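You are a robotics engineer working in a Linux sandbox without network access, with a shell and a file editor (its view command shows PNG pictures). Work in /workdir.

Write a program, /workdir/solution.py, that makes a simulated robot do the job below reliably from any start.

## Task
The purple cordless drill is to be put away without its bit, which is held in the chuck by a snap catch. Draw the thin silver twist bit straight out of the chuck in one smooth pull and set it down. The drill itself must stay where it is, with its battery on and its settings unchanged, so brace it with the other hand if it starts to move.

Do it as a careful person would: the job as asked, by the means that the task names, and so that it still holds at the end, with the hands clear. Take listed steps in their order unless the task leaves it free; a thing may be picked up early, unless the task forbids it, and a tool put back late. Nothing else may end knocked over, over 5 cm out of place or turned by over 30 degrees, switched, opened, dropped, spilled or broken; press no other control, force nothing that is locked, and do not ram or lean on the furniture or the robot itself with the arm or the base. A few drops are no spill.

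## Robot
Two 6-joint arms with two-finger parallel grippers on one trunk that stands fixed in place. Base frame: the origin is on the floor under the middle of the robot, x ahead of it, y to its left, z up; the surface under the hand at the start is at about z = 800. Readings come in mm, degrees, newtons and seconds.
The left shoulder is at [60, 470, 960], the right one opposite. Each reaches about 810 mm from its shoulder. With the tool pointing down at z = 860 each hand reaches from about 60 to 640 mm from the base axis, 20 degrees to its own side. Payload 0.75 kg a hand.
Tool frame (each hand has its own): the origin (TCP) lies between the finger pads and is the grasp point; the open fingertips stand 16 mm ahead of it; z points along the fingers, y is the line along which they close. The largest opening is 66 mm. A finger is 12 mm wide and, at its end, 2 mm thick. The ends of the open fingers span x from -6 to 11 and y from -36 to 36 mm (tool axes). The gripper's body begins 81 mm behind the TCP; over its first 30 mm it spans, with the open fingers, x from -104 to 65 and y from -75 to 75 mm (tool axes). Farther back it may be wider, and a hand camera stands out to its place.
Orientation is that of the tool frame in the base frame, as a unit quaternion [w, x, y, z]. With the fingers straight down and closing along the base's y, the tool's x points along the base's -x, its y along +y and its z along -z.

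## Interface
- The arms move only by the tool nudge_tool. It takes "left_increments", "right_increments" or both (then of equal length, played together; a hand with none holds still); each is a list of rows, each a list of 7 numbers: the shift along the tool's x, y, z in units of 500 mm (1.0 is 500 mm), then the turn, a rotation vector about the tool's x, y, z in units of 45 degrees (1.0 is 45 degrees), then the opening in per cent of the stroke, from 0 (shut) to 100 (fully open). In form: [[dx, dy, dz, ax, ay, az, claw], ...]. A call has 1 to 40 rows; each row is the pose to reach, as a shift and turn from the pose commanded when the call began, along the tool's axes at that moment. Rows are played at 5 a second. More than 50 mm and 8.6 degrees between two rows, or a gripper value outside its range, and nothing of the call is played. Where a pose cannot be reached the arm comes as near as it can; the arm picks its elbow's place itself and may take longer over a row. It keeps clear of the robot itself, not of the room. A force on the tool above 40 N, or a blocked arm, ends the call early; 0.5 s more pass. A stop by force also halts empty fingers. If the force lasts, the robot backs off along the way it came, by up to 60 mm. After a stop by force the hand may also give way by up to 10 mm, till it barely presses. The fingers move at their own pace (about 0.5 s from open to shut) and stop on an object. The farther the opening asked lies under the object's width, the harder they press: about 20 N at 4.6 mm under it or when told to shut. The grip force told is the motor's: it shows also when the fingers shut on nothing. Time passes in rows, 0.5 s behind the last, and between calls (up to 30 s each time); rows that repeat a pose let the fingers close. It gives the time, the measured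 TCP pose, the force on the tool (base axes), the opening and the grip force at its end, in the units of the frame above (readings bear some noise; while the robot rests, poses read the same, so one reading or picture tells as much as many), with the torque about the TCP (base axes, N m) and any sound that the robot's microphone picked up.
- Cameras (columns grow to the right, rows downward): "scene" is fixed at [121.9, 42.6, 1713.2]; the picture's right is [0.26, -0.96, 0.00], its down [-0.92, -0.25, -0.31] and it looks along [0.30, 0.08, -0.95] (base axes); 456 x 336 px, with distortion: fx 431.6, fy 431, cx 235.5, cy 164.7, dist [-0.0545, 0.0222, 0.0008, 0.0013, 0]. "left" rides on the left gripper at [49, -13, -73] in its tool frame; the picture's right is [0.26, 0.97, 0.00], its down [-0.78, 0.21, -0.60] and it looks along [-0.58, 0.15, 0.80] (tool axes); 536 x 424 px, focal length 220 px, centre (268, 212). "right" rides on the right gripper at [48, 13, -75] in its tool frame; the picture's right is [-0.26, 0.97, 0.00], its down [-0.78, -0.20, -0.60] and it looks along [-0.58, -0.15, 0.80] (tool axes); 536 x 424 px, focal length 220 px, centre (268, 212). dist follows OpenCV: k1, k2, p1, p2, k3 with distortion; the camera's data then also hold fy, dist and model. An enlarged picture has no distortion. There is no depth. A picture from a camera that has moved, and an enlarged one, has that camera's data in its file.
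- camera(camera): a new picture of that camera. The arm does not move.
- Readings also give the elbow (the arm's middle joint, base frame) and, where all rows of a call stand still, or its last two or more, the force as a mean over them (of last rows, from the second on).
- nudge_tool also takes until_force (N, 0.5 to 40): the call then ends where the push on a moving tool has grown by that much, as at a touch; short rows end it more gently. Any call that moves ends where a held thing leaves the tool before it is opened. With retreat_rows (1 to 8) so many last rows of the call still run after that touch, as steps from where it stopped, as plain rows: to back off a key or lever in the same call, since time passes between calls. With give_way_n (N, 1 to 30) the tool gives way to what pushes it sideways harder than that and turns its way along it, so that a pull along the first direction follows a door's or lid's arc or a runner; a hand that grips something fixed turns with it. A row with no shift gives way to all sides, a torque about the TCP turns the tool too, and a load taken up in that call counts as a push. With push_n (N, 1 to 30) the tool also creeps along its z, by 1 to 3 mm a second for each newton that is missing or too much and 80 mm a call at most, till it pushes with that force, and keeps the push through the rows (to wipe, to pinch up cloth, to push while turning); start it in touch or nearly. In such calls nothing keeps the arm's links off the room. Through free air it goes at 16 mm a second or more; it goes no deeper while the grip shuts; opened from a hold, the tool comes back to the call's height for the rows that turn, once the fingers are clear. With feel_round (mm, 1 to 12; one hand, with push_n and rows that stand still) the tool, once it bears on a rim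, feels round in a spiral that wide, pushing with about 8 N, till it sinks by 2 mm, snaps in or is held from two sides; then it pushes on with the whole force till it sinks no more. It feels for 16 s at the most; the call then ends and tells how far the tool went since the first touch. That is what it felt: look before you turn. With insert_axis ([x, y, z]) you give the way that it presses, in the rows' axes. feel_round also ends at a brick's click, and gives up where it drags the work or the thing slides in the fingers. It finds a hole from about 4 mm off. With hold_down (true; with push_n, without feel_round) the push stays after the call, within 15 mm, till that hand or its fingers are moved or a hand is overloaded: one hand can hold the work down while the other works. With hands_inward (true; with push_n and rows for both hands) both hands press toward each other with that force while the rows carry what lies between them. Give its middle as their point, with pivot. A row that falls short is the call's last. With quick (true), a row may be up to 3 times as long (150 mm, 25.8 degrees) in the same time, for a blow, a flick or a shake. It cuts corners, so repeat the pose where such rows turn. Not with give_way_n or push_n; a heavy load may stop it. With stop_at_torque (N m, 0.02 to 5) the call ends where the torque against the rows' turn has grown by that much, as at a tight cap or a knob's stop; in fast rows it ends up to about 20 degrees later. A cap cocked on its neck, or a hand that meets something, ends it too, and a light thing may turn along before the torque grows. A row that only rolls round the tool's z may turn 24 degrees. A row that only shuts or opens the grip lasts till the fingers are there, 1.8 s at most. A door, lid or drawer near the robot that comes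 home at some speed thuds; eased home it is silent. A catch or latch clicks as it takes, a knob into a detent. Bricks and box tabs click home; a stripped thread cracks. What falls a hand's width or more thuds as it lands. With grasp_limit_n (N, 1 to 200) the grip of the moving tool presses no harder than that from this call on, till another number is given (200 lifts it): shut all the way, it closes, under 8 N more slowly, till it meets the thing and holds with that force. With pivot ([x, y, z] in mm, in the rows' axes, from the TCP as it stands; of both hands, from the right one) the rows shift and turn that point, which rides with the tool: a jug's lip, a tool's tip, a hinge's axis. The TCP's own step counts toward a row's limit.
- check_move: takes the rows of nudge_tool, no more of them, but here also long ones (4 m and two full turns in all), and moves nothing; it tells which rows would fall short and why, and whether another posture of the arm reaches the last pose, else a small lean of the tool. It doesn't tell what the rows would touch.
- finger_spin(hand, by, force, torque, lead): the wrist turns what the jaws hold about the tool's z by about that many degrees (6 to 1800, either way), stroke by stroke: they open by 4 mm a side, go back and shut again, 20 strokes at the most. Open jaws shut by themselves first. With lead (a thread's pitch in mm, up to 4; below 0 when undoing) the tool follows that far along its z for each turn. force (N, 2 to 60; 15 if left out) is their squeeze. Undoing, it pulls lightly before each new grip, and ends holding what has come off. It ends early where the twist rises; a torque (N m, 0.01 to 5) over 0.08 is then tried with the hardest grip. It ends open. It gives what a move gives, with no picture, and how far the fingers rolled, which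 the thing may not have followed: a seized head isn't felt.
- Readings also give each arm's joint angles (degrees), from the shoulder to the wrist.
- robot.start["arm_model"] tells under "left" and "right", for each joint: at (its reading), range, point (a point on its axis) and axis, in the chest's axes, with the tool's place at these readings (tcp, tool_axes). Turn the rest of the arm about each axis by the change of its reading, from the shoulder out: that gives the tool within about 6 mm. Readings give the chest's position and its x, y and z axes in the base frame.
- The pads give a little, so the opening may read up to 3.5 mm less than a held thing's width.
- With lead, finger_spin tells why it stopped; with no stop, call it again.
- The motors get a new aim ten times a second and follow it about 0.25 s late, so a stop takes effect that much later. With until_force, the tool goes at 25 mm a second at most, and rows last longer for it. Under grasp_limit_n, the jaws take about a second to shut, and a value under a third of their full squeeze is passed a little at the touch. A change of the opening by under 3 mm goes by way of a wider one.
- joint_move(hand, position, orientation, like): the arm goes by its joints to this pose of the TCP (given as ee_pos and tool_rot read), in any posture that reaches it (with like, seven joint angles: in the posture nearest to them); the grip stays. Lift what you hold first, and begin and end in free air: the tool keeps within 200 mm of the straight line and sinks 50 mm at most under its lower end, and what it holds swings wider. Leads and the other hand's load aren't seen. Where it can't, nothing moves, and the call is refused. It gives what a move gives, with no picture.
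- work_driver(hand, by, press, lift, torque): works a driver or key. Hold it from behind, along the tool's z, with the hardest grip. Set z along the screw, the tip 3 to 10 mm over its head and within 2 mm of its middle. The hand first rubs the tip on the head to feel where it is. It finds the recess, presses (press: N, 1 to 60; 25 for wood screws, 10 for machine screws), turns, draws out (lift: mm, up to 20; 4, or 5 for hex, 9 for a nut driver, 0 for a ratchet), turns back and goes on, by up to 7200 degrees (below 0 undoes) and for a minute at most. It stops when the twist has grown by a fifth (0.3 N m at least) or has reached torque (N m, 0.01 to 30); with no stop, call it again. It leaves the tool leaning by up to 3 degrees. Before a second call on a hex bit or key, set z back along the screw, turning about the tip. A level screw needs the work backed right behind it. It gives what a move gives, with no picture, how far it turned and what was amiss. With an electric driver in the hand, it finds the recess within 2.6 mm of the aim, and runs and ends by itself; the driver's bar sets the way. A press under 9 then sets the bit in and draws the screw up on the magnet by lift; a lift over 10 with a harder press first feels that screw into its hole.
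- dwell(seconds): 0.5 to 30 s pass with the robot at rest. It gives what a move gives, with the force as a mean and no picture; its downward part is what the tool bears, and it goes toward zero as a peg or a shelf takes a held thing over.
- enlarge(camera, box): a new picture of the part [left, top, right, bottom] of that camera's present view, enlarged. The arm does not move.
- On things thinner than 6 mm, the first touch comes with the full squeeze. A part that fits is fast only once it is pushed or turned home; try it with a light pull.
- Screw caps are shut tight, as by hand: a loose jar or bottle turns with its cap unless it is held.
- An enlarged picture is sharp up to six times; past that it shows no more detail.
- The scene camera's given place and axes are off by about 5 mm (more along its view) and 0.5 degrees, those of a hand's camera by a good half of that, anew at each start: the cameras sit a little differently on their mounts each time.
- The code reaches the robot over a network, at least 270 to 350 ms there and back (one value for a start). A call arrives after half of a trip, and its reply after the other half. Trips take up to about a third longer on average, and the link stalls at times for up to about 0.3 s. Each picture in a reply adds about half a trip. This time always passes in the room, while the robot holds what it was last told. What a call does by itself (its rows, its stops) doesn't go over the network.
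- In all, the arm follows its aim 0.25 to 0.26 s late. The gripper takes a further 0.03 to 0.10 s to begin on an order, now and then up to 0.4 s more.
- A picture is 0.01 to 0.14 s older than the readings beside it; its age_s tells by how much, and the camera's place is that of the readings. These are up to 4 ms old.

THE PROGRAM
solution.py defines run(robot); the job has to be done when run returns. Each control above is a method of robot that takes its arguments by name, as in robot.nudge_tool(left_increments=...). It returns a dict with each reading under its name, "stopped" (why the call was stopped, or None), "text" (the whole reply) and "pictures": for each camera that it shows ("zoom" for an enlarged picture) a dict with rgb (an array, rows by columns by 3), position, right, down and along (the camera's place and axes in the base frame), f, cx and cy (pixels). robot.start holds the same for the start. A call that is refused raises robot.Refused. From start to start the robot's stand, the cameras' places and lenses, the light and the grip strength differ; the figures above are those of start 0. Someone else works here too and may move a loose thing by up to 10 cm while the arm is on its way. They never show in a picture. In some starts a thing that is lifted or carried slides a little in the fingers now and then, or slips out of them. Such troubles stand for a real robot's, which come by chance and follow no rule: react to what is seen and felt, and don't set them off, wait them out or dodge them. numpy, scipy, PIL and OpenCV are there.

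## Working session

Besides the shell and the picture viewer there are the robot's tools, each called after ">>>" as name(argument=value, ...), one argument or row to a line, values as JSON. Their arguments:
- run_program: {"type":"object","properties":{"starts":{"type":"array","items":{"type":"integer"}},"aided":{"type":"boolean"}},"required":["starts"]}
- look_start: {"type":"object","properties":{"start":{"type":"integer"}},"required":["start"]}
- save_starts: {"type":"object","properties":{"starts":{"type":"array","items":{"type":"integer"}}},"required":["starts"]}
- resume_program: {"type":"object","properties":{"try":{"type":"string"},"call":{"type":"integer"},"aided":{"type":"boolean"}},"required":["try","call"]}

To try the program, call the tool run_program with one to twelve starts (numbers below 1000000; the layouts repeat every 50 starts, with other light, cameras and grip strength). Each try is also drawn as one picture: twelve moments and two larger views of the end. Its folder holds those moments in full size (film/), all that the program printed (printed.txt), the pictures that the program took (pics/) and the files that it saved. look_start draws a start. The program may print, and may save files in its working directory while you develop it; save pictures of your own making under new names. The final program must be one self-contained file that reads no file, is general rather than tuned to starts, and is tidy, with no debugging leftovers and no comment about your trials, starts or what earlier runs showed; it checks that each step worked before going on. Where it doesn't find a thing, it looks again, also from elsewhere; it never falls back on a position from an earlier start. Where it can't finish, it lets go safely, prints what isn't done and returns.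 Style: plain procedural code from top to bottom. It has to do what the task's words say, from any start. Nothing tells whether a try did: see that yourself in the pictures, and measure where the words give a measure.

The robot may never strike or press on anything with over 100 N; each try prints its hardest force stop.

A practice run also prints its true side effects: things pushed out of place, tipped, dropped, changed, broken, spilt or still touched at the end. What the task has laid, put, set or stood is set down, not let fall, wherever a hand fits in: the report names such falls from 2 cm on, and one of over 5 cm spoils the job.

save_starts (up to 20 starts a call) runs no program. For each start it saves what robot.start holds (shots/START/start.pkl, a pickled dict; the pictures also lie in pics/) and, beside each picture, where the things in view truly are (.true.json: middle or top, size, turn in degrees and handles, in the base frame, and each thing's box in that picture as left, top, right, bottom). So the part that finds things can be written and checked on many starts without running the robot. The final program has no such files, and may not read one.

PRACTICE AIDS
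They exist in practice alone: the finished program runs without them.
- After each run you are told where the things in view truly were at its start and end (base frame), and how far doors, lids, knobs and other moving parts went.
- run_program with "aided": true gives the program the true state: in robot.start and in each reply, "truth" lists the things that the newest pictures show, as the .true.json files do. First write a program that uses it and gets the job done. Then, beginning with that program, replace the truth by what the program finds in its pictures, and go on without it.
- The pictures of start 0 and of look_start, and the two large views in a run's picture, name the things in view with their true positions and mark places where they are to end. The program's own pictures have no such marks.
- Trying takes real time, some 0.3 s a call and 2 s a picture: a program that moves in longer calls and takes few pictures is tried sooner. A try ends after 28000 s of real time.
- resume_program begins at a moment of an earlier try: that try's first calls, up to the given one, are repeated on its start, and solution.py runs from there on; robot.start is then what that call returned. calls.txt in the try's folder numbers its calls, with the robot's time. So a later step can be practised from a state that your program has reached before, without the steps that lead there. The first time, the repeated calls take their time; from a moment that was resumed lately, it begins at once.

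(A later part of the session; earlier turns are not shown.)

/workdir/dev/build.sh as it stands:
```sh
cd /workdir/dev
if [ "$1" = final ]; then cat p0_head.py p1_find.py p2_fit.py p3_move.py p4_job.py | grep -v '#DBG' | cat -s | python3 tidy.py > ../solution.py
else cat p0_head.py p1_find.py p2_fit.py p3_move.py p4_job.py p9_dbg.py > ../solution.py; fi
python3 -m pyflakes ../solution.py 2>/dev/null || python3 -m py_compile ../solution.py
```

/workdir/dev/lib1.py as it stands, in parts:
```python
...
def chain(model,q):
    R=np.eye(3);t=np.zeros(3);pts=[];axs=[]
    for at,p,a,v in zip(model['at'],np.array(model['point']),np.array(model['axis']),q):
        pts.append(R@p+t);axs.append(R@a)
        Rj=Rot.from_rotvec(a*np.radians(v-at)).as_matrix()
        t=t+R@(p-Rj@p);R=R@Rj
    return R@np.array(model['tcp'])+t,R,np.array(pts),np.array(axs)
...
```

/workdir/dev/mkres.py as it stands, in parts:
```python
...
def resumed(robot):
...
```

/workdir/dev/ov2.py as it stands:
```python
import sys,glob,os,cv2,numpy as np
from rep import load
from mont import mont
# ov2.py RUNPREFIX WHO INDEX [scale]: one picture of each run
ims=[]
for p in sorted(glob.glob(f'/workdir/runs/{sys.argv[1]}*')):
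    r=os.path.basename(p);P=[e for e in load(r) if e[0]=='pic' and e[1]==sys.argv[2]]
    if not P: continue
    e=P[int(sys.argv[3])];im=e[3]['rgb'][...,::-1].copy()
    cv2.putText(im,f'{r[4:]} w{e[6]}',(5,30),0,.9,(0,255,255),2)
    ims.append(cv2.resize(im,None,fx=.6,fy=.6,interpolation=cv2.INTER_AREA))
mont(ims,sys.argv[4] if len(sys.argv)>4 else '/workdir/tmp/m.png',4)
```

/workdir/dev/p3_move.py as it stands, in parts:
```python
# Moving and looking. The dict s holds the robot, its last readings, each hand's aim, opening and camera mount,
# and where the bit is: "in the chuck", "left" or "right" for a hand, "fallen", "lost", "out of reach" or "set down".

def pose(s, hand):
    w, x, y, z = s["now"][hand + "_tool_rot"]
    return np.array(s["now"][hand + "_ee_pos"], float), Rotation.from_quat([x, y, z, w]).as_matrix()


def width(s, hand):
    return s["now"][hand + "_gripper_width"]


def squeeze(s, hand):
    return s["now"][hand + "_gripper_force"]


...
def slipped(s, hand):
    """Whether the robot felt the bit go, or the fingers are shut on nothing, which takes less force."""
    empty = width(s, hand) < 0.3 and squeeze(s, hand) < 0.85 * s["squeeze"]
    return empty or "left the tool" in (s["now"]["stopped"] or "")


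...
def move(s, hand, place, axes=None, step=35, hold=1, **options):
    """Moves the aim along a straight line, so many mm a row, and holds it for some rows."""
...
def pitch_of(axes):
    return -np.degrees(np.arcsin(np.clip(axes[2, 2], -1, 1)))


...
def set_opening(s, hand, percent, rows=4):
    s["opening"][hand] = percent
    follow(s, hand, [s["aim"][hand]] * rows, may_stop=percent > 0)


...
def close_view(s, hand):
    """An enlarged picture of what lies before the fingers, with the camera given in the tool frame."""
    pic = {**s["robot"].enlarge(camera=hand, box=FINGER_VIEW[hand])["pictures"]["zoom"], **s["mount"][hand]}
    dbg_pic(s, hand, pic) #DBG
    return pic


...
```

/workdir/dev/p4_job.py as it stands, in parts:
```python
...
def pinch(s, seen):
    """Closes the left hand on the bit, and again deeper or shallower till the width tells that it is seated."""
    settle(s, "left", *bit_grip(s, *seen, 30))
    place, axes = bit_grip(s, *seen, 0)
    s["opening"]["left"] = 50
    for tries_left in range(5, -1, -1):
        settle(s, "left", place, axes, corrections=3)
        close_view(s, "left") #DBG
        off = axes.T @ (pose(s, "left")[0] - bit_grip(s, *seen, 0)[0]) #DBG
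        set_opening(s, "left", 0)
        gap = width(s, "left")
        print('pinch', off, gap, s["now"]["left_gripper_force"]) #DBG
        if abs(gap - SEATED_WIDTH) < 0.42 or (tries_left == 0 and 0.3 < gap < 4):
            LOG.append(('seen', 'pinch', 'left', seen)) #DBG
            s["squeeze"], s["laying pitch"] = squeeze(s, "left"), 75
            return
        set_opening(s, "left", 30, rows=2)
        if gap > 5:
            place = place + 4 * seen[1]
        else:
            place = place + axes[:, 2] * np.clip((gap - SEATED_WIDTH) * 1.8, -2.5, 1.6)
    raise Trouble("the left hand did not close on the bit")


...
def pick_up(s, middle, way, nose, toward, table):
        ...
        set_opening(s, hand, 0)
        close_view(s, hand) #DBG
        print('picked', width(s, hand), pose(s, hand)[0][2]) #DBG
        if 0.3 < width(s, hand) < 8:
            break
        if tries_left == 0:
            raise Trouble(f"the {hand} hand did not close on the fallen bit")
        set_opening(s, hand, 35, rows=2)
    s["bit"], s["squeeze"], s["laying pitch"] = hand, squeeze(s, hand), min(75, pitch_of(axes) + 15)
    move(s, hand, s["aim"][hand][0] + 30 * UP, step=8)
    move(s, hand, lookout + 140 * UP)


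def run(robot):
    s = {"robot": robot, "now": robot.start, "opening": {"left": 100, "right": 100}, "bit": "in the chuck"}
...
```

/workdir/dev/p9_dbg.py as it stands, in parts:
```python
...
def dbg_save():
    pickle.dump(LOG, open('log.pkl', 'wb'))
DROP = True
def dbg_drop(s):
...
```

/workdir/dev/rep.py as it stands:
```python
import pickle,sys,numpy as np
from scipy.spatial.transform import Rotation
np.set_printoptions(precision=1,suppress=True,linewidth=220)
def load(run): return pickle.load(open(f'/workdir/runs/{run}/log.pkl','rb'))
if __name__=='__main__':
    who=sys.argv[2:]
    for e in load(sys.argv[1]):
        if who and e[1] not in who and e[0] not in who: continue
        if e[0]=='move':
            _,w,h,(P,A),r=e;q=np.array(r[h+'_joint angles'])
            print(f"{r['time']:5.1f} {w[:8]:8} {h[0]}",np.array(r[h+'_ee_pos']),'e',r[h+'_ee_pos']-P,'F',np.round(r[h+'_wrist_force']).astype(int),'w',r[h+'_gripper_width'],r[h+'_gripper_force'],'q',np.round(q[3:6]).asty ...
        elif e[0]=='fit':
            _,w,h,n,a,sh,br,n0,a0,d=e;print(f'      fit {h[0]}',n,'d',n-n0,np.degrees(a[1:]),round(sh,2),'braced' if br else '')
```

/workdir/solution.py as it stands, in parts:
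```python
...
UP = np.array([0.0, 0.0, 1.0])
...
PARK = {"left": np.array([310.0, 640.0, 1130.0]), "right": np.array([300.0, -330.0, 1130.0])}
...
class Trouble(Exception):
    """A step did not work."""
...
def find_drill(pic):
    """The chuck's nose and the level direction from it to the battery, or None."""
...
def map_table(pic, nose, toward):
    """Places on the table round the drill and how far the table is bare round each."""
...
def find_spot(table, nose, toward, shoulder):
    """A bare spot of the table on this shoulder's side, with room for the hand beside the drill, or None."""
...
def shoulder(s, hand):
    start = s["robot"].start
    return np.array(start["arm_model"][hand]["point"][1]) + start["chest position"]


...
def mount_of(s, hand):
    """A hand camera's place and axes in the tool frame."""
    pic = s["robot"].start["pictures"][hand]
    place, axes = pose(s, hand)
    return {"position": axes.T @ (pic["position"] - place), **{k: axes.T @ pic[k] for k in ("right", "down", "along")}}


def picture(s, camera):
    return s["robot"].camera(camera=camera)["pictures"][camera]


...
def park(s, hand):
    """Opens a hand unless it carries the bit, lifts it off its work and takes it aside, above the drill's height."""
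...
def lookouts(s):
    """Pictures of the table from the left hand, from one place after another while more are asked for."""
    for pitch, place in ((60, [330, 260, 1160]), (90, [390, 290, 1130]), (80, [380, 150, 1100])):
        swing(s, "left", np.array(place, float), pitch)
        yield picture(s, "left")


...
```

```bash
cd /workdir/dev; python3 rep.py 057_start14 pinch pull set_opening | sed -n 1,9p | cut -c1-150; sed -n 38,50p ../runs/057_start14/calls.txt | tr '\n' ' '; diff <(sed -n '/^def pull/,/^def draw_bit/p' ../runs/037_start9/solution.py) <(sed -n '/^def pull/,/^def draw_bit/p' ../solution.py)
```

```text
 52.7 set_open r [444.9  45.8 967.4] e [ 0.1  1.2 -7.1] F [0 2 5] w 43.5 33.2 q [ 97  -1 -48] 
 55.7 pinch    l [ 450.8   96.9 1016.2] e [-0.6  1.4 -6.1] F [-8  8  4] w 66.0 0.1 q [121   0 -69] 
 57.8 pinch    l [ 472.4   76.3 1012.6] e [-0.4  2.6 -7. ] F [-8 10  4] w 33.1 0.1 q [114   0 -65] 
 59.5 pinch    l [ 472.6   74.6 1012.7] e [ 0.   2.1 -6.9] F [-8  9  5] w 33.1 0.0 q [114   0 -64] 
 61.2 pinch    l [ 471.9   72.9 1011.1] e [-0.2 -0.2 -8.5] F [0 0 1] w 33.1 0.3 q [114   0 -64] 
 62.9 pinch    l [ 472.4   73.8 1011.3] e [-0.  -1.5 -8.3] F [ 0 -3  4] w 33.1 0.1 q [114  -1 -64] 
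 65.2 set_open l [ 472.4   74.  1011.1] e [-0.  -1.3 -8.5] F [ 0 -2  4] w 1.3 32.9 q [114  -1 -64] 
 67.1 pull     r [444.8  45.7 967.3] e [-1.7  5.1 25.7] F [ 0  2 18] w 43.5 33.3 q [ 97  -1 -49] 
 70.1 pull     l [ 477.3   97.2 1107.9] e [  2.7  -5.3 -27. ] F [  0  -2 -11] w 0.0 28.6 q [113  -1 -66] 
38 57.8 s nudge_tool 39 59.5 s nudge_tool 40 61.2 s nudge_tool 41 62.9 s nudge_tool 42 63.2 s enlarge 43 65.2 s nudge_tool 44 67.1 s nudge_tool 45 70.1 s nudge_tool 46 70.5 s enlarge 47 72.3 s nudge_tool 48 73.3 s nudge_tool 49 75.0 s nudge_tool 50 77.2 s nudge_tool 14a15,17
>     popped, lost = "pop" in s["now"]["text"], slipped(s, "left")
>     if popped and (pose(s, "left")[0] - before) @ axis < 50:
>         move(s, "left", before + 90 * axis, step=12, may_stop=True)
16,17c19,22
<     free = "pop" in s["now"]["text"] or (risen > 35 and width(s, "left") > 0.3)
<     print('pull', "pop" in s["now"]["text"], round(risen), width(s, "left")) #DBG
---
>     lost = lost or slipped(s, "left")
>     if risen > 35 and (popped or not lost):
>         s["bit"] = "fallen" if lost else "left"
>     print('pull', popped, round(risen), width(s, "left")) #DBG
20,45c25,26
<     if not free:
<         raise Trouble("the bit stayed in the chuck")
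<     if risen < 50:
<         move(s, "left", before + 90 * axis, step=12, may_stop=True)
< 
< 
< def lay_down(s, spot):
<     """Carries the bit to the spot, lowers it till the fingertips touch the table and lets go."""
<     swing_in_steps(s, "left", spot + 170 * UP, 75)
<     close_view(s, "left") #DBG
<     move(s, "left", spot + 55 * UP, step=25)
<     move(s, "left", spot + 38 * UP, step=6)
<     touched = np.inf
<     for _ in range(6):
<         move(s, "left", s["aim"]["left"][0] - 36 * UP, step=1.0, may_stop=True, until_force=6)
<         height = pose(s, "left")[0][2]
<         if s["now"]["stopped"] and (height < TABLE + 23 or abs(height - touched) < 2):
<             break
<         touched = height
<     print('touch', height, width(s, "left")) #DBG
<     close_view(s, "left") #DBG
<     set_opening(s, "left", 20, rows=5)
<     set_opening(s, "left", 50, rows=2)
<     move(s, "left", s["aim"]["left"][0] + 45 * UP, step=15)
<     set_opening(s, "left", 100, rows=2)
<     close_view(s, "left") #DBG
---
>     if s["bit"] != "left":
>         raise Trouble(f"after the pull the bit is {s['bit']}")
48c29
< def draw_bit(s):
---
> def draw_bit(s, nose, toward):
```

```bash
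cd /workdir/dev; sed -i 's/^DROP = True/DROP = False/' p9_dbg.py; cat > x10.py <<'E'
def run(robot):
    s=resumed(robot)
    p,A=s["aim"]["left"]
    P0=pose(s,"left")[0]
    out=[]
    for k in range(9):
        out.append((round(float((pose(s,"left")[0]-P0)@A[:,2]),1),width(s,"left"),squeeze(s,"left")))
        if k in (0,3,6): close_view(s,"left")
        p=p+A[:,2]*1.5
        set_opening(s,"left",30,rows=2)
        move(s,"left",p,A,step=1.5,hold=2)
        set_opening(s,"left",0)
    print(out)
    dbg_save()
E
python3 mkres.py 057_start14 pull x10.py; python3 ov2.py 057 pull 0
```

```text
(no output)
```

>>> resume_program(
  try="057_start14",
  call=43,
)

```text
start 14: the program ran to its end; ended at 111 s after 30 calls; force stops 0; side effects: chuck is still touched; drill bit is still touched; picture: runs/058_start14/film.png
truly, at the start (base frame, mm): drill chuck middle [465.0, 40.0, 963.0], turned to -0.0 degrees (shut 0.0, open 360.0); drill clutch ring middle [465.0, 33.0, 933.0], turned to 300.0 degrees (shut 0.0, open 300.0); drill gear switch middle [464.0, -13.0, 898.0], slid to 0.0 (shut 0.0, open 10.0); drill trigger middle [466.0, 71.0, 897.0], slid to -0.0 (shut 0.0, open 8.0); cordless drill middle [465.0, 73.0, 862.0], turned -92.0 degrees; sanding block middle [580.0, 560.0, 815.0], turned -10.0 degrees; drill battery middle [470.0, 189.0, 859.0], turned -92.0 degrees; guitar tone knob middle [620.0, -183.0, 853.0], turned to 150.0 degrees (shut 0.0, open 300.0); yellow felt pad middle [670.0, 640.0, 823.0], turned -90.0 degrees
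truly, at the end (base frame, mm): drill chuck middle [466.0, 40.0, 963.0], turned to -0.6 degrees (shut 0.0, open 360.0); twist bit middle [466.0, 49.0, 1001.0], turned -92.0 degrees; drill clutch ring middle [465.0, 32.0, 933.0], turned to 300.0 degrees (shut 0.0, open 300.0); cordless drill middle [465.0, 73.0, 862.0], turned -92.0 degrees; drill battery middle [470.0, 189.0, 859.0], turned -92.0 degrees; guitar tone knob middle [620.0, -183.0, 853.0], turned to 150.0 degrees (shut 0.0, open 300.0); guitar volume knob middle [648.0, -199.0, 853.0], turned to 0.0 degrees (shut 0.0, open 300.0); hex key middle [731.0, 129.0, 806.0], turned -90.0 degrees; parts tray middle [772.0, 174.0, 820.0], turned -93.0 degrees; electric guitar middle [1016.0, -298.0, 829.0], turned -30.0 degrees; ash test board middle [640.0, 420.0, 821.0], turned 0.0 degrees
truly, parts that move: drill chuck turns from 0 (shut) to 360 (open) degrees: -0 at the start, -0.6 to 0.2 on the way, -0.6 at the end; drill clutch ring turns from 0 (shut) to 300 (open) degrees: 300 at the start, 300 to 300 on the way, 300 at the end; drill gear switch slides from 0 (shut) to 10 (open) mm: 0 at the start, 0 to 0 on the way, 0 at the end; drill trigger slides from 0 (shut) to 8 (open) mm: -0 at the start, -0 to -0 on the way, -0 at the end; guitar tone knob turns from 0 (shut) to 300 (open) degrees: 150 at the start, 150 to 150 on the way, 150 at the end; guitar volume knob turns from 0 (shut) to 300 (open) degrees: 0 at the start, 0 to 0 on the way, 0 at the end
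[(0.0, 1.2, 33.0), (0.3, 1.4, 32.7), (1.2, 1.2, 33.3), (2.8, 0.9, 32.7), (4.7, 0.4, 32.8), (6.0, 0.0, 30.8), (7.3, 0.0, 32.1), (8.5, 0.2, 31.5), (10.0, 0.2, 31.2)]
```

View /workdir/tmp/m.png

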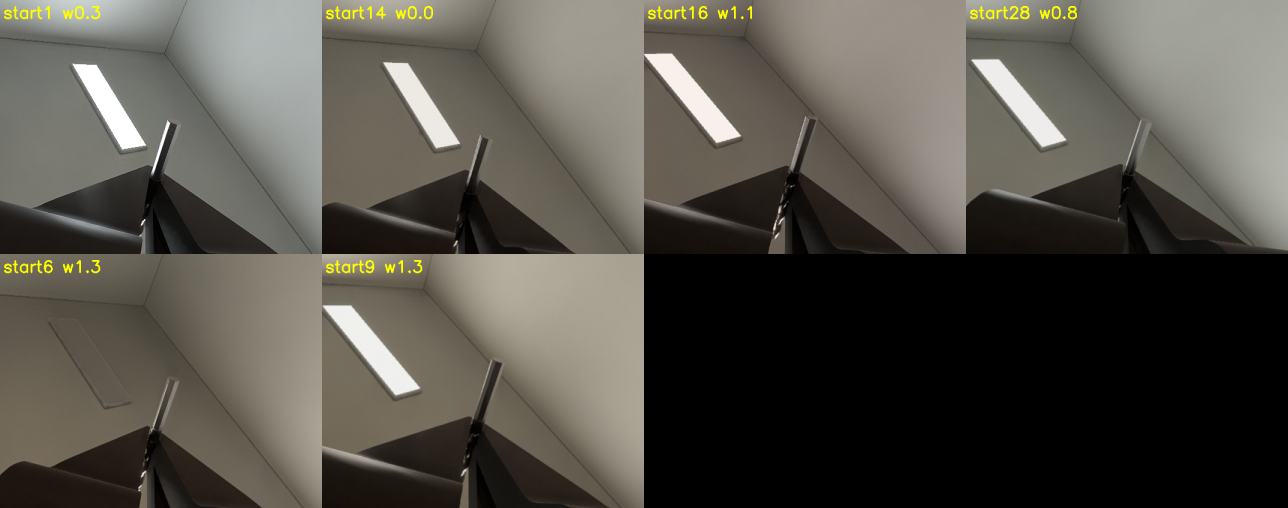

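```bash
cd /workdir/dev; cp p3_move_v3.py.bak p3_move.py; python3 - <<'E'
def sub(f,*pairs):
    s=open(f).read()
    for a,b in pairs:
        assert s.count(a)==1,(f,a,s.count(a))
        s=s.replace(a,b)
    open(f,'w').write(s)
sub('p3_move.py',
('''# and where the bit is: "in the chuck", "left" or "right" for a hand, "fallen", "out of reach" or "set down".''',
 '''# and where the bit is: "in the chuck", "left" or "right" for a hand, "fallen", "lost", "out of reach" or "set down".'''))
sub('p4_job.py',
('''            s["squeeze"], s["laying pitch"] = squeeze(s, "left"), 75
''',''),
('slipped(s, "left")\n    if popped and','slipped(s)\n    if popped and'),
('''    lost = lost or slipped(s, "left")
    if risen > 35 and (popped or not lost):
        s["bit"] = "fallen" if lost else "left"
''','''    if risen > 35 and (popped or width(s, "left") > 0.3):
        s["bit"], s["laying pitch"] = "fallen" if lost or slipped(s) else "left", 75
'''),
('''    s["bit"], s["squeeze"], s["laying pitch"] = hand, squeeze(s, hand), min(75, pitch_of(axes) + 15)
    move(s, hand, s["aim"][hand][0] + 30 * UP, step=8)
''','''    move(s, hand, s["aim"][hand][0] + 30 * UP, step=8)
    if width(s, hand) < 0.3:
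        raise Trouble("the bit did not come up with the fingers")
    s["bit"], s["laying pitch"] = hand, min(75, pitch_of(axes) + 15)
'''))
E
sh build.sh final; wc -l ../solution.py; awk 'length>120' ../solution.py; sed -n '/^# The steps of the job/,$p' ../solution.py
```

```text
831 ../solution.py
# The steps of the job

def park(s, hand):
    """Opens a hand unless it carries the bit, lifts it off its work and takes it aside, above the drill's height."""
    if s["opening"][hand] < 100 and s["bit"] != hand:
        set_opening(s, hand, 100)
    place, axes = s["aim"][hand]
    if place[2] < 1070:
        move(s, hand, place + 40 * UP - 25 * axes[:, 2], step=15, may_stop=True)
        move(s, hand, np.r_[(place - 70 * axes[:, 2])[:2], 1100], may_stop=True)
    if np.linalg.norm(place - PARK[hand]) > 1:
        swing(s, hand, PARK[hand], 45 if pitch_of(axes) < 45 else 80)


def lookouts(s):
    """Pictures of the table from the left hand, from one place after another while more are asked for."""
    for pitch, place in ((60, [330, 260, 1160]), (90, [390, 290, 1130]), (80, [380, 150, 1100])):
        swing(s, "left", np.array(place, float), pitch)
        yield picture(s, "left")


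def survey(s):
    """The chuck's nose, the direction to the battery and a map of the table that has a spot for the bit."""
    s["scene"], drill = picture(s, "scene"), None
    for pic in chain([s["scene"]], lookouts(s)):
        drill = drill or find_drill(pic)
        if drill:
            table = map_table(pic, *drill)
            if find_spot(table, *drill, shoulder(s, "left")) is not None:
                return (*drill, table)
    raise Trouble("no bare spot for the bit is in view" if drill else "the drill is not in view")


def check_drill(s, nose):
    if drill_shifted(s["scene"], picture(s, "scene"), nose):
        raise Trouble("the drill is not where it was")


def bit_grip(s, nose, axis, back):
    """The left hand's pose square to the bit, so far short of pinching it."""
    point = nose + axis * PINCH_AT
    way = heading(s, "left", point)
    axes = frame(way - UP * (way @ axis) / axis[2], -axis)
    return point - axes @ (BIT_SEAT + [0, 0, back]), axes


def sleeve_grip(s, nose, axis, back):
    """The right hand's pose with its pads along the chuck's axis, just above the nose and so far short of it."""
    point = nose + axis * 8
    axes = frame(heading(s, "right", point) + 0.07 * UP, -axis)
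    return point - axes @ (SLEEVE_SEAT + [0, 0, back]), axes


def surround(s, hand, grip, nose, axis):
    """Brings an open hand level round the bit, looking on the way; gives the chuck as that hand sees it."""
    high = nose + 120 * UP - 120 * heading(s, hand, nose)
    swing(s, hand, high, 40)
    swing(s, hand, high, -4)
    calibrate(s, hand)
    check_drill(s, nose)
    move(s, hand, *grip(s, nose - 8 * axis, axis, 100), hold=2)
    seen = sight_chuck(s, hand, nose, axis, from_afar=True)
    for back in (80, 45, 18, 0):
        settle(s, hand, *grip(s, *seen, back))
        seen = sight_chuck(s, hand, *seen)
    return seen


def brace(s, nose, axis):
    """Closes the right hand on the chuck's sleeve, coming down over the bit so that the chuck stays in view."""
    place, axes = sleeve_grip(s, *surround(s, "right", sleeve_grip, nose, axis), 0)
    settle(s, "right", place + axis * (BRACE_AT - 8), axes, corrections=3)
    set_opening(s, "right", 0)
    if abs(width(s, "right") - SLEEVE_WIDTH) > 4:
        raise Trouble("the right hand did not close on the chuck's sleeve")


def pinch(s, seen):
    """Closes the left hand on the bit, and again deeper or shallower till the width tells that it is seated."""
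    settle(s, "left", *bit_grip(s, *seen, 30))
    place, axes = bit_grip(s, *seen, 0)
    s["opening"]["left"] = 50
    for tries_left in range(5, -1, -1):
        settle(s, "left", place, axes, corrections=3)
        set_opening(s, "left", 0)
        gap = width(s, "left")
        if abs(gap - SEATED_WIDTH) < 0.42 or (tries_left == 0 and 0.3 < gap < 4):
            return
        set_opening(s, "left", 30, rows=2)
        if gap > 5:
            place = place + 4 * seen[1]
        else:
            place = place + axes[:, 2] * np.clip((gap - SEATED_WIDTH) * 1.8, -2.5, 1.6)
    raise Trouble("the left hand did not close on the bit")


def pull(s, axis):
    """Draws the bit out along the axis in one stroke while the right hand bears down.

    The arm takes up the strain and the wrist carries it through the catch, which keeps the shoulder's
    friction out of the force reading.
    """
    resting = s["aim"]["right"]
    follow(s, "right", [straining(s, "right", -axis * force) for force in (0, 4, 8, 10, 10)])
    before = pose(s, "left")[0]
    stroke = [straining(s, "left", axis * force, lift)
              for force, lift in ((11, 0), (20, 0), (27, 0), (31, 2), (31, 4), (31, 6))]
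    place, axes = stroke[-1]
    stroke += [(place + axis * farther, axes) for farther in (8, 18, 30, 42, 42)]
    follow(s, "left", stroke, may_stop=True)
    popped, lost = "pop" in s["now"]["text"], slipped(s)
    if popped and (pose(s, "left")[0] - before) @ axis < 50:
        move(s, "left", before + 90 * axis, step=12, may_stop=True)
    risen = (pose(s, "left")[0] - before) @ axis
    if risen > 35 and (popped or width(s, "left") > 0.3):
        s["bit"], s["laying pitch"] = "fallen" if lost or slipped(s) else "left", 75
    move(s, "right", *resting, step=12, may_stop=True)
    if s["bit"] != "left":
        raise Trouble(f"after the pull the bit is {s['bit']}")


def draw_bit(s, nose, toward):
    """Gets the bit out of the chuck. The left hand sights it first, while the right hand does not yet hide it."""
    axis = toward * np.sin(LEAN) + UP * np.cos(LEAN)
    seen = surround(s, "left", bit_grip, nose, axis)
    settle(s, "left", *bit_grip(s, *seen, 85))
    brace(s, nose, axis)
    check_drill(s, nose)
    pinch(s, seen)
    pull(s, axis)


def touch_down(s, hand):
    """Lowers a hand gently till its fingertips touch the table.

    The joints' friction can feign a light touch, so one that comes too high is tried again more firmly.
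    """
    place = s["aim"][hand][0]
    if place[2] > TABLE + 50:
        move(s, hand, np.r_[place[:2], TABLE + 38], step=5, may_stop=True, until_force=20)
    last = np.inf
    for force in (6, 13, 13, 15, 15):
        move(s, hand, s["aim"][hand][0] - 38 * UP, step=1.0, may_stop=True, until_force=force)
        height = pose(s, hand)[0][2] - TABLE
        if s["now"]["stopped"] and height < (36 if abs(height - last) < 2 else 22):
            return
        last = height
    raise Trouble(f"the {hand} hand does not get down to the table")


def sight_bit(s, hand, around):
    """The middle and direction of the bit on the table under a hand, looking again from higher up; or None."""
    for step in (None, [0, 0, 25], [30, 0, 25]):
        if step:
            move(s, hand, s["aim"][hand][0] + step, hold=2)
        found = find_bit(picture(s, hand), around, 60)
        if found:
            return found
    return None


def lay_down(s, hand, spot):
    """Carries the bit to the spot, lets go with the fingertips on the table and looks that it lies there."""
    swing(s, hand, spot + 170 * UP, s["laying pitch"])
    move(s, hand, spot + 110 * UP, step=20)
    touch_down(s, hand)
    s["bit"] = "fallen"
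    set_opening(s, hand, 20, rows=5)
    set_opening(s, hand, 50, rows=2)
    move(s, hand, s["aim"][hand][0] + 45 * UP, step=15)
    set_opening(s, hand, 100, rows=2)
    if not sight_bit(s, hand, spot):
        raise Trouble("the bit does not lie where it was to be set down")
    s["bit"] = "set down"


def seek_bit(s, nose, toward, table):
    """The middle and direction of the fallen bit: from the scene camera, else from the left hand; or None."""
    centre = np.r_[(nose + 80 * toward)[:2], TABLE]
    close_ups = (table_view(s, centre + step) for step in ([-40, 0, 0], [-80, 240, 0], [-80, -240, 0], [200, 0, 0]))
    for pic in chain(close_ups, lookouts(s)):
        found = pic and find_bit(pic, centre, 380, table)
        if found:
            return found
    return None


def pick_up(s, middle, way, nose, toward, table):
    """Takes the fallen bit off the table with a hand that fits there and has a spot for it."""
    plans = [(hand, pick_axes(middle, way, nose, toward, shoulder(s, hand))) for hand in PARK
             if find_spot(table, nose, toward, shoulder(s, hand)) is not None]
    plans = [(hand, axes) for hand, axes in plans if axes is not None]
    if not plans:
        s["bit"] = "out of reach"
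        raise Trouble(f"no hand fits where the bit fell, at {middle.round()}")
    hand, axes = plans[0]
    lookout = middle - 110 * axes[:, 2]
    swing(s, hand, (PARK[hand] + np.r_[lookout[:2], 1060]) / 2, 75)
    swing_to(s, hand, lookout + 140 * UP, axes)
    move(s, hand, lookout, hold=2)
    for height in (45, 26):
        found = sight_bit(s, hand, middle)
        if not found:
            raise Trouble(f"the {hand} camera does not find the fallen bit")
        middle, along = found[0], found[1] * np.sign(found[1] @ way)
        axes, way = Rotation.from_rotvec(np.cross(way, along)).as_matrix() @ axes, along
        settle(s, hand, middle - axes @ [4, 0, 14] + height * UP, axes)
    set_opening(s, hand, 45, rows=2)
    touch_down(s, hand)
    for tries_left in range(2, -1, -1):
        move(s, hand, s["aim"][hand][0] - 4 * UP, hold=0)
        set_opening(s, hand, 0)
        if 0.3 < width(s, hand) < 8:
            break
        if tries_left == 0:
            raise Trouble(f"the {hand} hand did not close on the fallen bit")
        set_opening(s, hand, 35, rows=2)
    move(s, hand, s["aim"][hand][0] + 30 * UP, step=8)
    if width(s, hand) < 0.3:
        raise Trouble("the bit did not come up with the fingers")
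    s["bit"], s["laying pitch"] = hand, min(75, pitch_of(axes) + 15)
    move(s, hand, lookout + 140 * UP)


def run(robot):
    s = {"robot": robot, "now": robot.start, "opening": {"left": 100, "right": 100}, "bit": "in the chuck"}
    s["aim"] = {hand: pose(s, hand) for hand in PARK}
    s["mount"] = {hand: mount_of(s, hand) for hand in PARK}
    for tries_left in range(6, -1, -1):
        try:
            park(s, "left")
            park(s, "right")
            if tries_left == 0 or s["bit"] in ("set down", "lost", "out of reach"):
                break
            if s["bit"] != "fallen":
                nose, toward, table = survey(s)
            else:
                found = seek_bit(s, nose, toward, table)
                park(s, "left")
                if found:
                    pick_up(s, *found, nose, toward, table)
                else:
                    s["bit"] = "lost"
            if s["bit"] in ("in the chuck", "lost"):  # a lost bit may have slid back into the chuck
                draw_bit(s, nose, toward)
            lay_down(s, s["bit"], find_spot(table, nose, toward, shoulder(s, s["bit"])))
        except (Trouble, robot.Refused) as trouble:
            print("Setback:", trouble)
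    if s["bit"] != "set down":
        print("Not done: the bit is", f"still in the {s['bit']} hand" if s["bit"] in PARK else s["bit"])
    elif drill_shifted(s["scene"], picture(s, "scene"), nose):
        print("Not done: the bit lies on the table, but the drill has not stayed where it was")
    else:
        print("Done: the bit lies on the table and the drill is where it was")
```

```bash
cd /workdir/dev; sh build.sh; cat >> ../solution.py <<'E'

def run(robot):
    s = {"robot": robot, "now": robot.start, "opening": {"left": 100, "right": 100}, "bit": "in the chuck"}
    s["aim"] = {hand: pose(s, hand) for hand in PARK}
    s["mount"] = {hand: mount_of(s, hand) for hand in PARK}
    park(s,"left");park(s,"right")
    s["scene"]=picture(s,"scene")
    for pic in chain([s["scene"]],lookouts(s)):
        d=find_drill(pic)
        print(d and (d[0],d[1]*10,find_spot(map_table(pic,*d),*d,shoulder(s,"left"))))
    park(s,"left")
E
```

```text
(no output)
```

>>> run_program(
  starts=[1,9,16],
)

```text
start 1: the program ran to its end; ended at 16 s after 10 calls; force stops 0; side effects: none; picture: runs/059_start1/film.png
truly, at the start (base frame, mm): drill chuck middle [415.0, 40.0, 963.0], turned to -0.0 degrees (shut 0.0, open 360.0); twist bit middle [416.0, 50.0, 1001.0], turned -92.0 degrees; drill clutch ring middle [415.0, 33.0, 933.0], turned to 300.0 degrees (shut 0.0, open 300.0); drill trigger middle [416.0, 71.0, 897.0], slid to -0.0 (shut 0.0, open 8.0); drill gear switch middle [414.0, -13.0, 898.0], slid to 0.0 (shut 0.0, open 10.0); drill direction switch middle [420.0, 50.0, 887.0], slid to -4.0 (shut -4.0, open 4.0); cordless drill middle [415.0, 73.0, 862.0], turned -92.0 degrees; battery latch middle [458.0, 184.0, 889.0], turned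 to -0.0 degrees (shut 0.0, open 10.0); drill battery middle [420.0, 189.0, 859.0], turned -92.0 degrees; guitar tone knob middle [570.0, -183.0, 853.0], turned to 150.0 degrees (shut 0.0, open 300.0); guitar volume knob middle [598.0, -199.0, 853.0], turned to 0.0 degrees (shut 0.0, open 300.0)
truly, at the end (base frame, mm): drill chuck middle [415.0, 40.0, 963.0], turned to -0.0 degrees (shut 0.0, open 360.0); drill gear switch middle [414.0, -13.0, 898.0], slid to 0.0 (shut 0.0, open 10.0); guitar tone knob middle [570.0, -183.0, 853.0], turned to 150.0 degrees (shut 0.0, open 300.0); twist bit middle [416.0, 50.0, 1001.0], turned -92.0 degrees; guitar volume knob middle [598.0, -199.0, 853.0], turned to 0.0 degrees (shut 0.0, open 300.0); drill clutch ring middle [415.0, 33.0, 933.0], turned to 300.0 degrees (shut 0.0, open 300.0)
truly, parts that move: drill chuck turns from 0 (shut) to 360 (open) degrees: -0 at the start, -0 to -0 on the way, -0 at the end; drill clutch ring turns from 0 (shut) to 300 (open) degrees: 300 at the start, 300 to 300 on the way, 300 at the end; drill trigger slides from 0 (shut) to 8 (open) mm: -0 at the start, -0 to -0 on the way, -0 at the end; drill gear switch slides from 0 (shut) to 10 (open) mm: 0 at the start, 0 to 0 on the way, 0 at the end; drill direction switch slides from -4 (shut) to 4 (open) mm: -4 at the start, -4 to -4 on the way, -4 at the end; battery latch turns from 0 (shut) to 10 (open) degrees: -0 at the start, -0 to -0 on the way, -0 at the end; guitar tone knob turns from 0 (shut) to 300 (open) degrees: 150 at the start, 150 to 150 on the way, 150 at the end; guitar volume knob turns from 0 (shut) to 300 (open) degrees: 0 at the start, 0 to 0 on the way, 0 at the end
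(array([399.2,  62.4, 992. ]), array([1. , 9.9, 0. ]), array([319.2, 358.4, 800. ]))
(array([411.3,  41. , 992. ]), array([-0.2, 10. ,  0. ]), array([491.3, 273. , 800. ]))
drill score 0.75
(array([390.6,  38.7, 992. ]), array([1.4, 9.9, 0. ]), array([378.6, 334.7, 800. ]))
(array([411.3,  51. , 992. ]), array([-0.2, 10. ,  0. ]), array([503.3, 287. , 800. ]))

start 9: the program ran to its end; ended at 15 s after 10 calls; force stops 0; side effects: none; picture: runs/059_start9/film.png
truly, at the start (base frame, mm): drill chuck middle [516.0, 90.0, 963.0], turned to -0.0 degrees (shut 0.0, open 360.0); twist bit middle [516.0, 100.0, 1001.0], turned -92.0 degrees; drill clutch ring middle [515.0, 83.0, 933.0], turned to 300.0 degrees (shut 0.0, open 300.0); drill trigger middle [516.0, 121.0, 897.0], slid to -0.0 (shut 0.0, open 8.0); cordless drill middle [515.0, 123.0, 862.0], turned -92.0 degrees; drill gear switch middle [514.0, 37.0, 898.0], slid to 0.0 (shut 0.0, open 10.0); drill battery middle [520.0, 239.0, 859.0], turned -92.0 degrees; battery latch middle [558.0, 234.0, 889.0], turned to -0.0 degrees (shut 0.0, open 10.0)
truly, at the end (base frame, mm): drill chuck middle [516.0, 90.0, 963.0], turned to -0.0 degrees (shut 0.0, open 360.0); sanding block middle [630.0, 610.0, 815.0], turned -10.0 degrees
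truly, parts that move: drill chuck turns from 0 (shut) to 360 (open) degrees: -0 at the start, -0 to -0 on the way, -0 at the end; drill clutch ring turns from 0 (shut) to 300 (open) degrees: 300 at the start, 300 to 300 on the way, 300 at the end; drill trigger slides from 0 (shut) to 8 (open) mm: -0 at the start, -0 to -0 on the way, -0 at the end; drill gear switch slides from 0 (shut) to 10 (open) mm: 0 at the start, 0 to 0 on the way, 0 at the end; battery latch turns from 0 (shut) to 10 (open) degrees: -0 at the start, -0 to -0 on the way, -0 at the end; drill direction switch slides from -4 (shut) to 4 (open) mm: -4 at the start, -4 to -4 on the way, -4 at the end
(array([511.5, 105.3, 992. ]), array([ 0.9, 10. ,  0. ]), array([399.5, 361.3, 800. ]))
(array([520.5, 105.3, 992. ]), array([-0.9, 10. ,  0. ]), array([528.5, 365.3, 800. ]))
(array([513.4, 102. , 992. ]), array([ 0.3, 10. ,  0. ]), array([397.4, 346. , 800. ]))
(array([511.2, 105.4, 992. ]), array([1. , 9.9, 0. ]), array([531.2, 377.4, 800. ]))

start 16: the program ran to its end; ended at 15 s after 10 calls; force stops 0; side effects: none; picture: runs/059_start16/film.png
truly, at the start (base frame, mm): drill chuck middle [465.0, 140.0, 963.0], turned to -0.0 degrees (shut 0.0, open 360.0); twist bit middle [466.0, 150.0, 1001.0], turned -92.0 degrees; drill clutch ring middle [465.0, 133.0, 933.0], turned to 300.0 degrees (shut 0.0, open 300.0); drill trigger middle [466.0, 171.0, 897.0], slid to -0.0 (shut 0.0, open 8.0); battery latch middle [508.0, 285.0, 889.0], turned to -0.0 degrees (shut 0.0, open 10.0); drill battery middle [470.0, 289.0, 859.0], turned -92.0 degrees; cordless drill middle [465.0, 173.0, 862.0], turned -92.0 degrees; drill gear switch middle [464.0, 87.0, 898.0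], slid to 0.0 (shut 0.0, open 10.0); guitar tone knob middle [620.0, -83.0, 853.0], turned to 150.0 degrees (shut 0.0, open 300.0); guitar volume knob middle [648.0, -99.0, 853.0], turned to 0.0 degrees (shut 0.0, open 300.0)
truly, at the end (base frame, mm): drill chuck middle [465.0, 140.0, 963.0], turned to -0.0 degrees (shut 0.0, open 360.0)
truly, parts that move: drill chuck turns from 0 (shut) to 360 (open) degrees: -0 at the start, -0 to -0 on the way, -0 at the end; drill clutch ring turns from 0 (shut) to 300 (open) degrees: 300 at the start, 300 to 300 on the way, 300 at the end; drill trigger slides from 0 (shut) to 8 (open) mm: -0 at the start, -0 to -0 on the way, -0 at the end; battery latch turns from 0 (shut) to 10 (open) degrees: -0 at the start, -0 to -0 on the way, -0 at the end; drill gear switch slides from 0 (shut) to 10 (open) mm: 0 at the start, 0 to 0 on the way, 0 at the end; guitar tone knob turns from 0 (shut) to 300 (open) degrees: 150 at the start, 150 to 150 on the way, 150 at the end; guitar volume knob turns from 0 (shut) to 300 (open) degrees: 0 at the start, 0 to 0 on the way, 0 at the end; drill direction switch slides from -4 (shut) to 4 (open) mm: -4 at the start, -4 to -4 on the way, -4 at the end
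(array([470.8, 154.2, 992. ]), array([ 0.7, 10. ,  0. ]), array([358.8, 398.2, 800. ]))
(array([465.6, 151. , 992. ]), array([-0.3, 10. ,  0. ]), array([533.6, 403. , 800. ]))
(array([449.5, 150.3, 992. ]), array([ 0.9, 10. ,  0. ]), array([425.5, 446.3, 800. ]))
(array([471.1, 153.1, 992. ]), array([ 0.5, 10. ,  0. ]), None)
```

```bash
cd /workdir/dev; sh build.sh final; grep -nE "DBG|dbg|LOG|pickle|open\(" ../solution.py; grep -n "print(" ../solution.py; cp ../solution.py final_a.py
```

```text
825:            print("Setback:", trouble)
827:        print("Not done: the bit is", f"still in the {s['bit']} hand" if s["bit"] in PARK else s["bit"])
829:        print("Not done: the bit lies on the table, but the drill has not stayed where it was")
831:        print("Done: the bit lies on the table and the drill is where it was")
```

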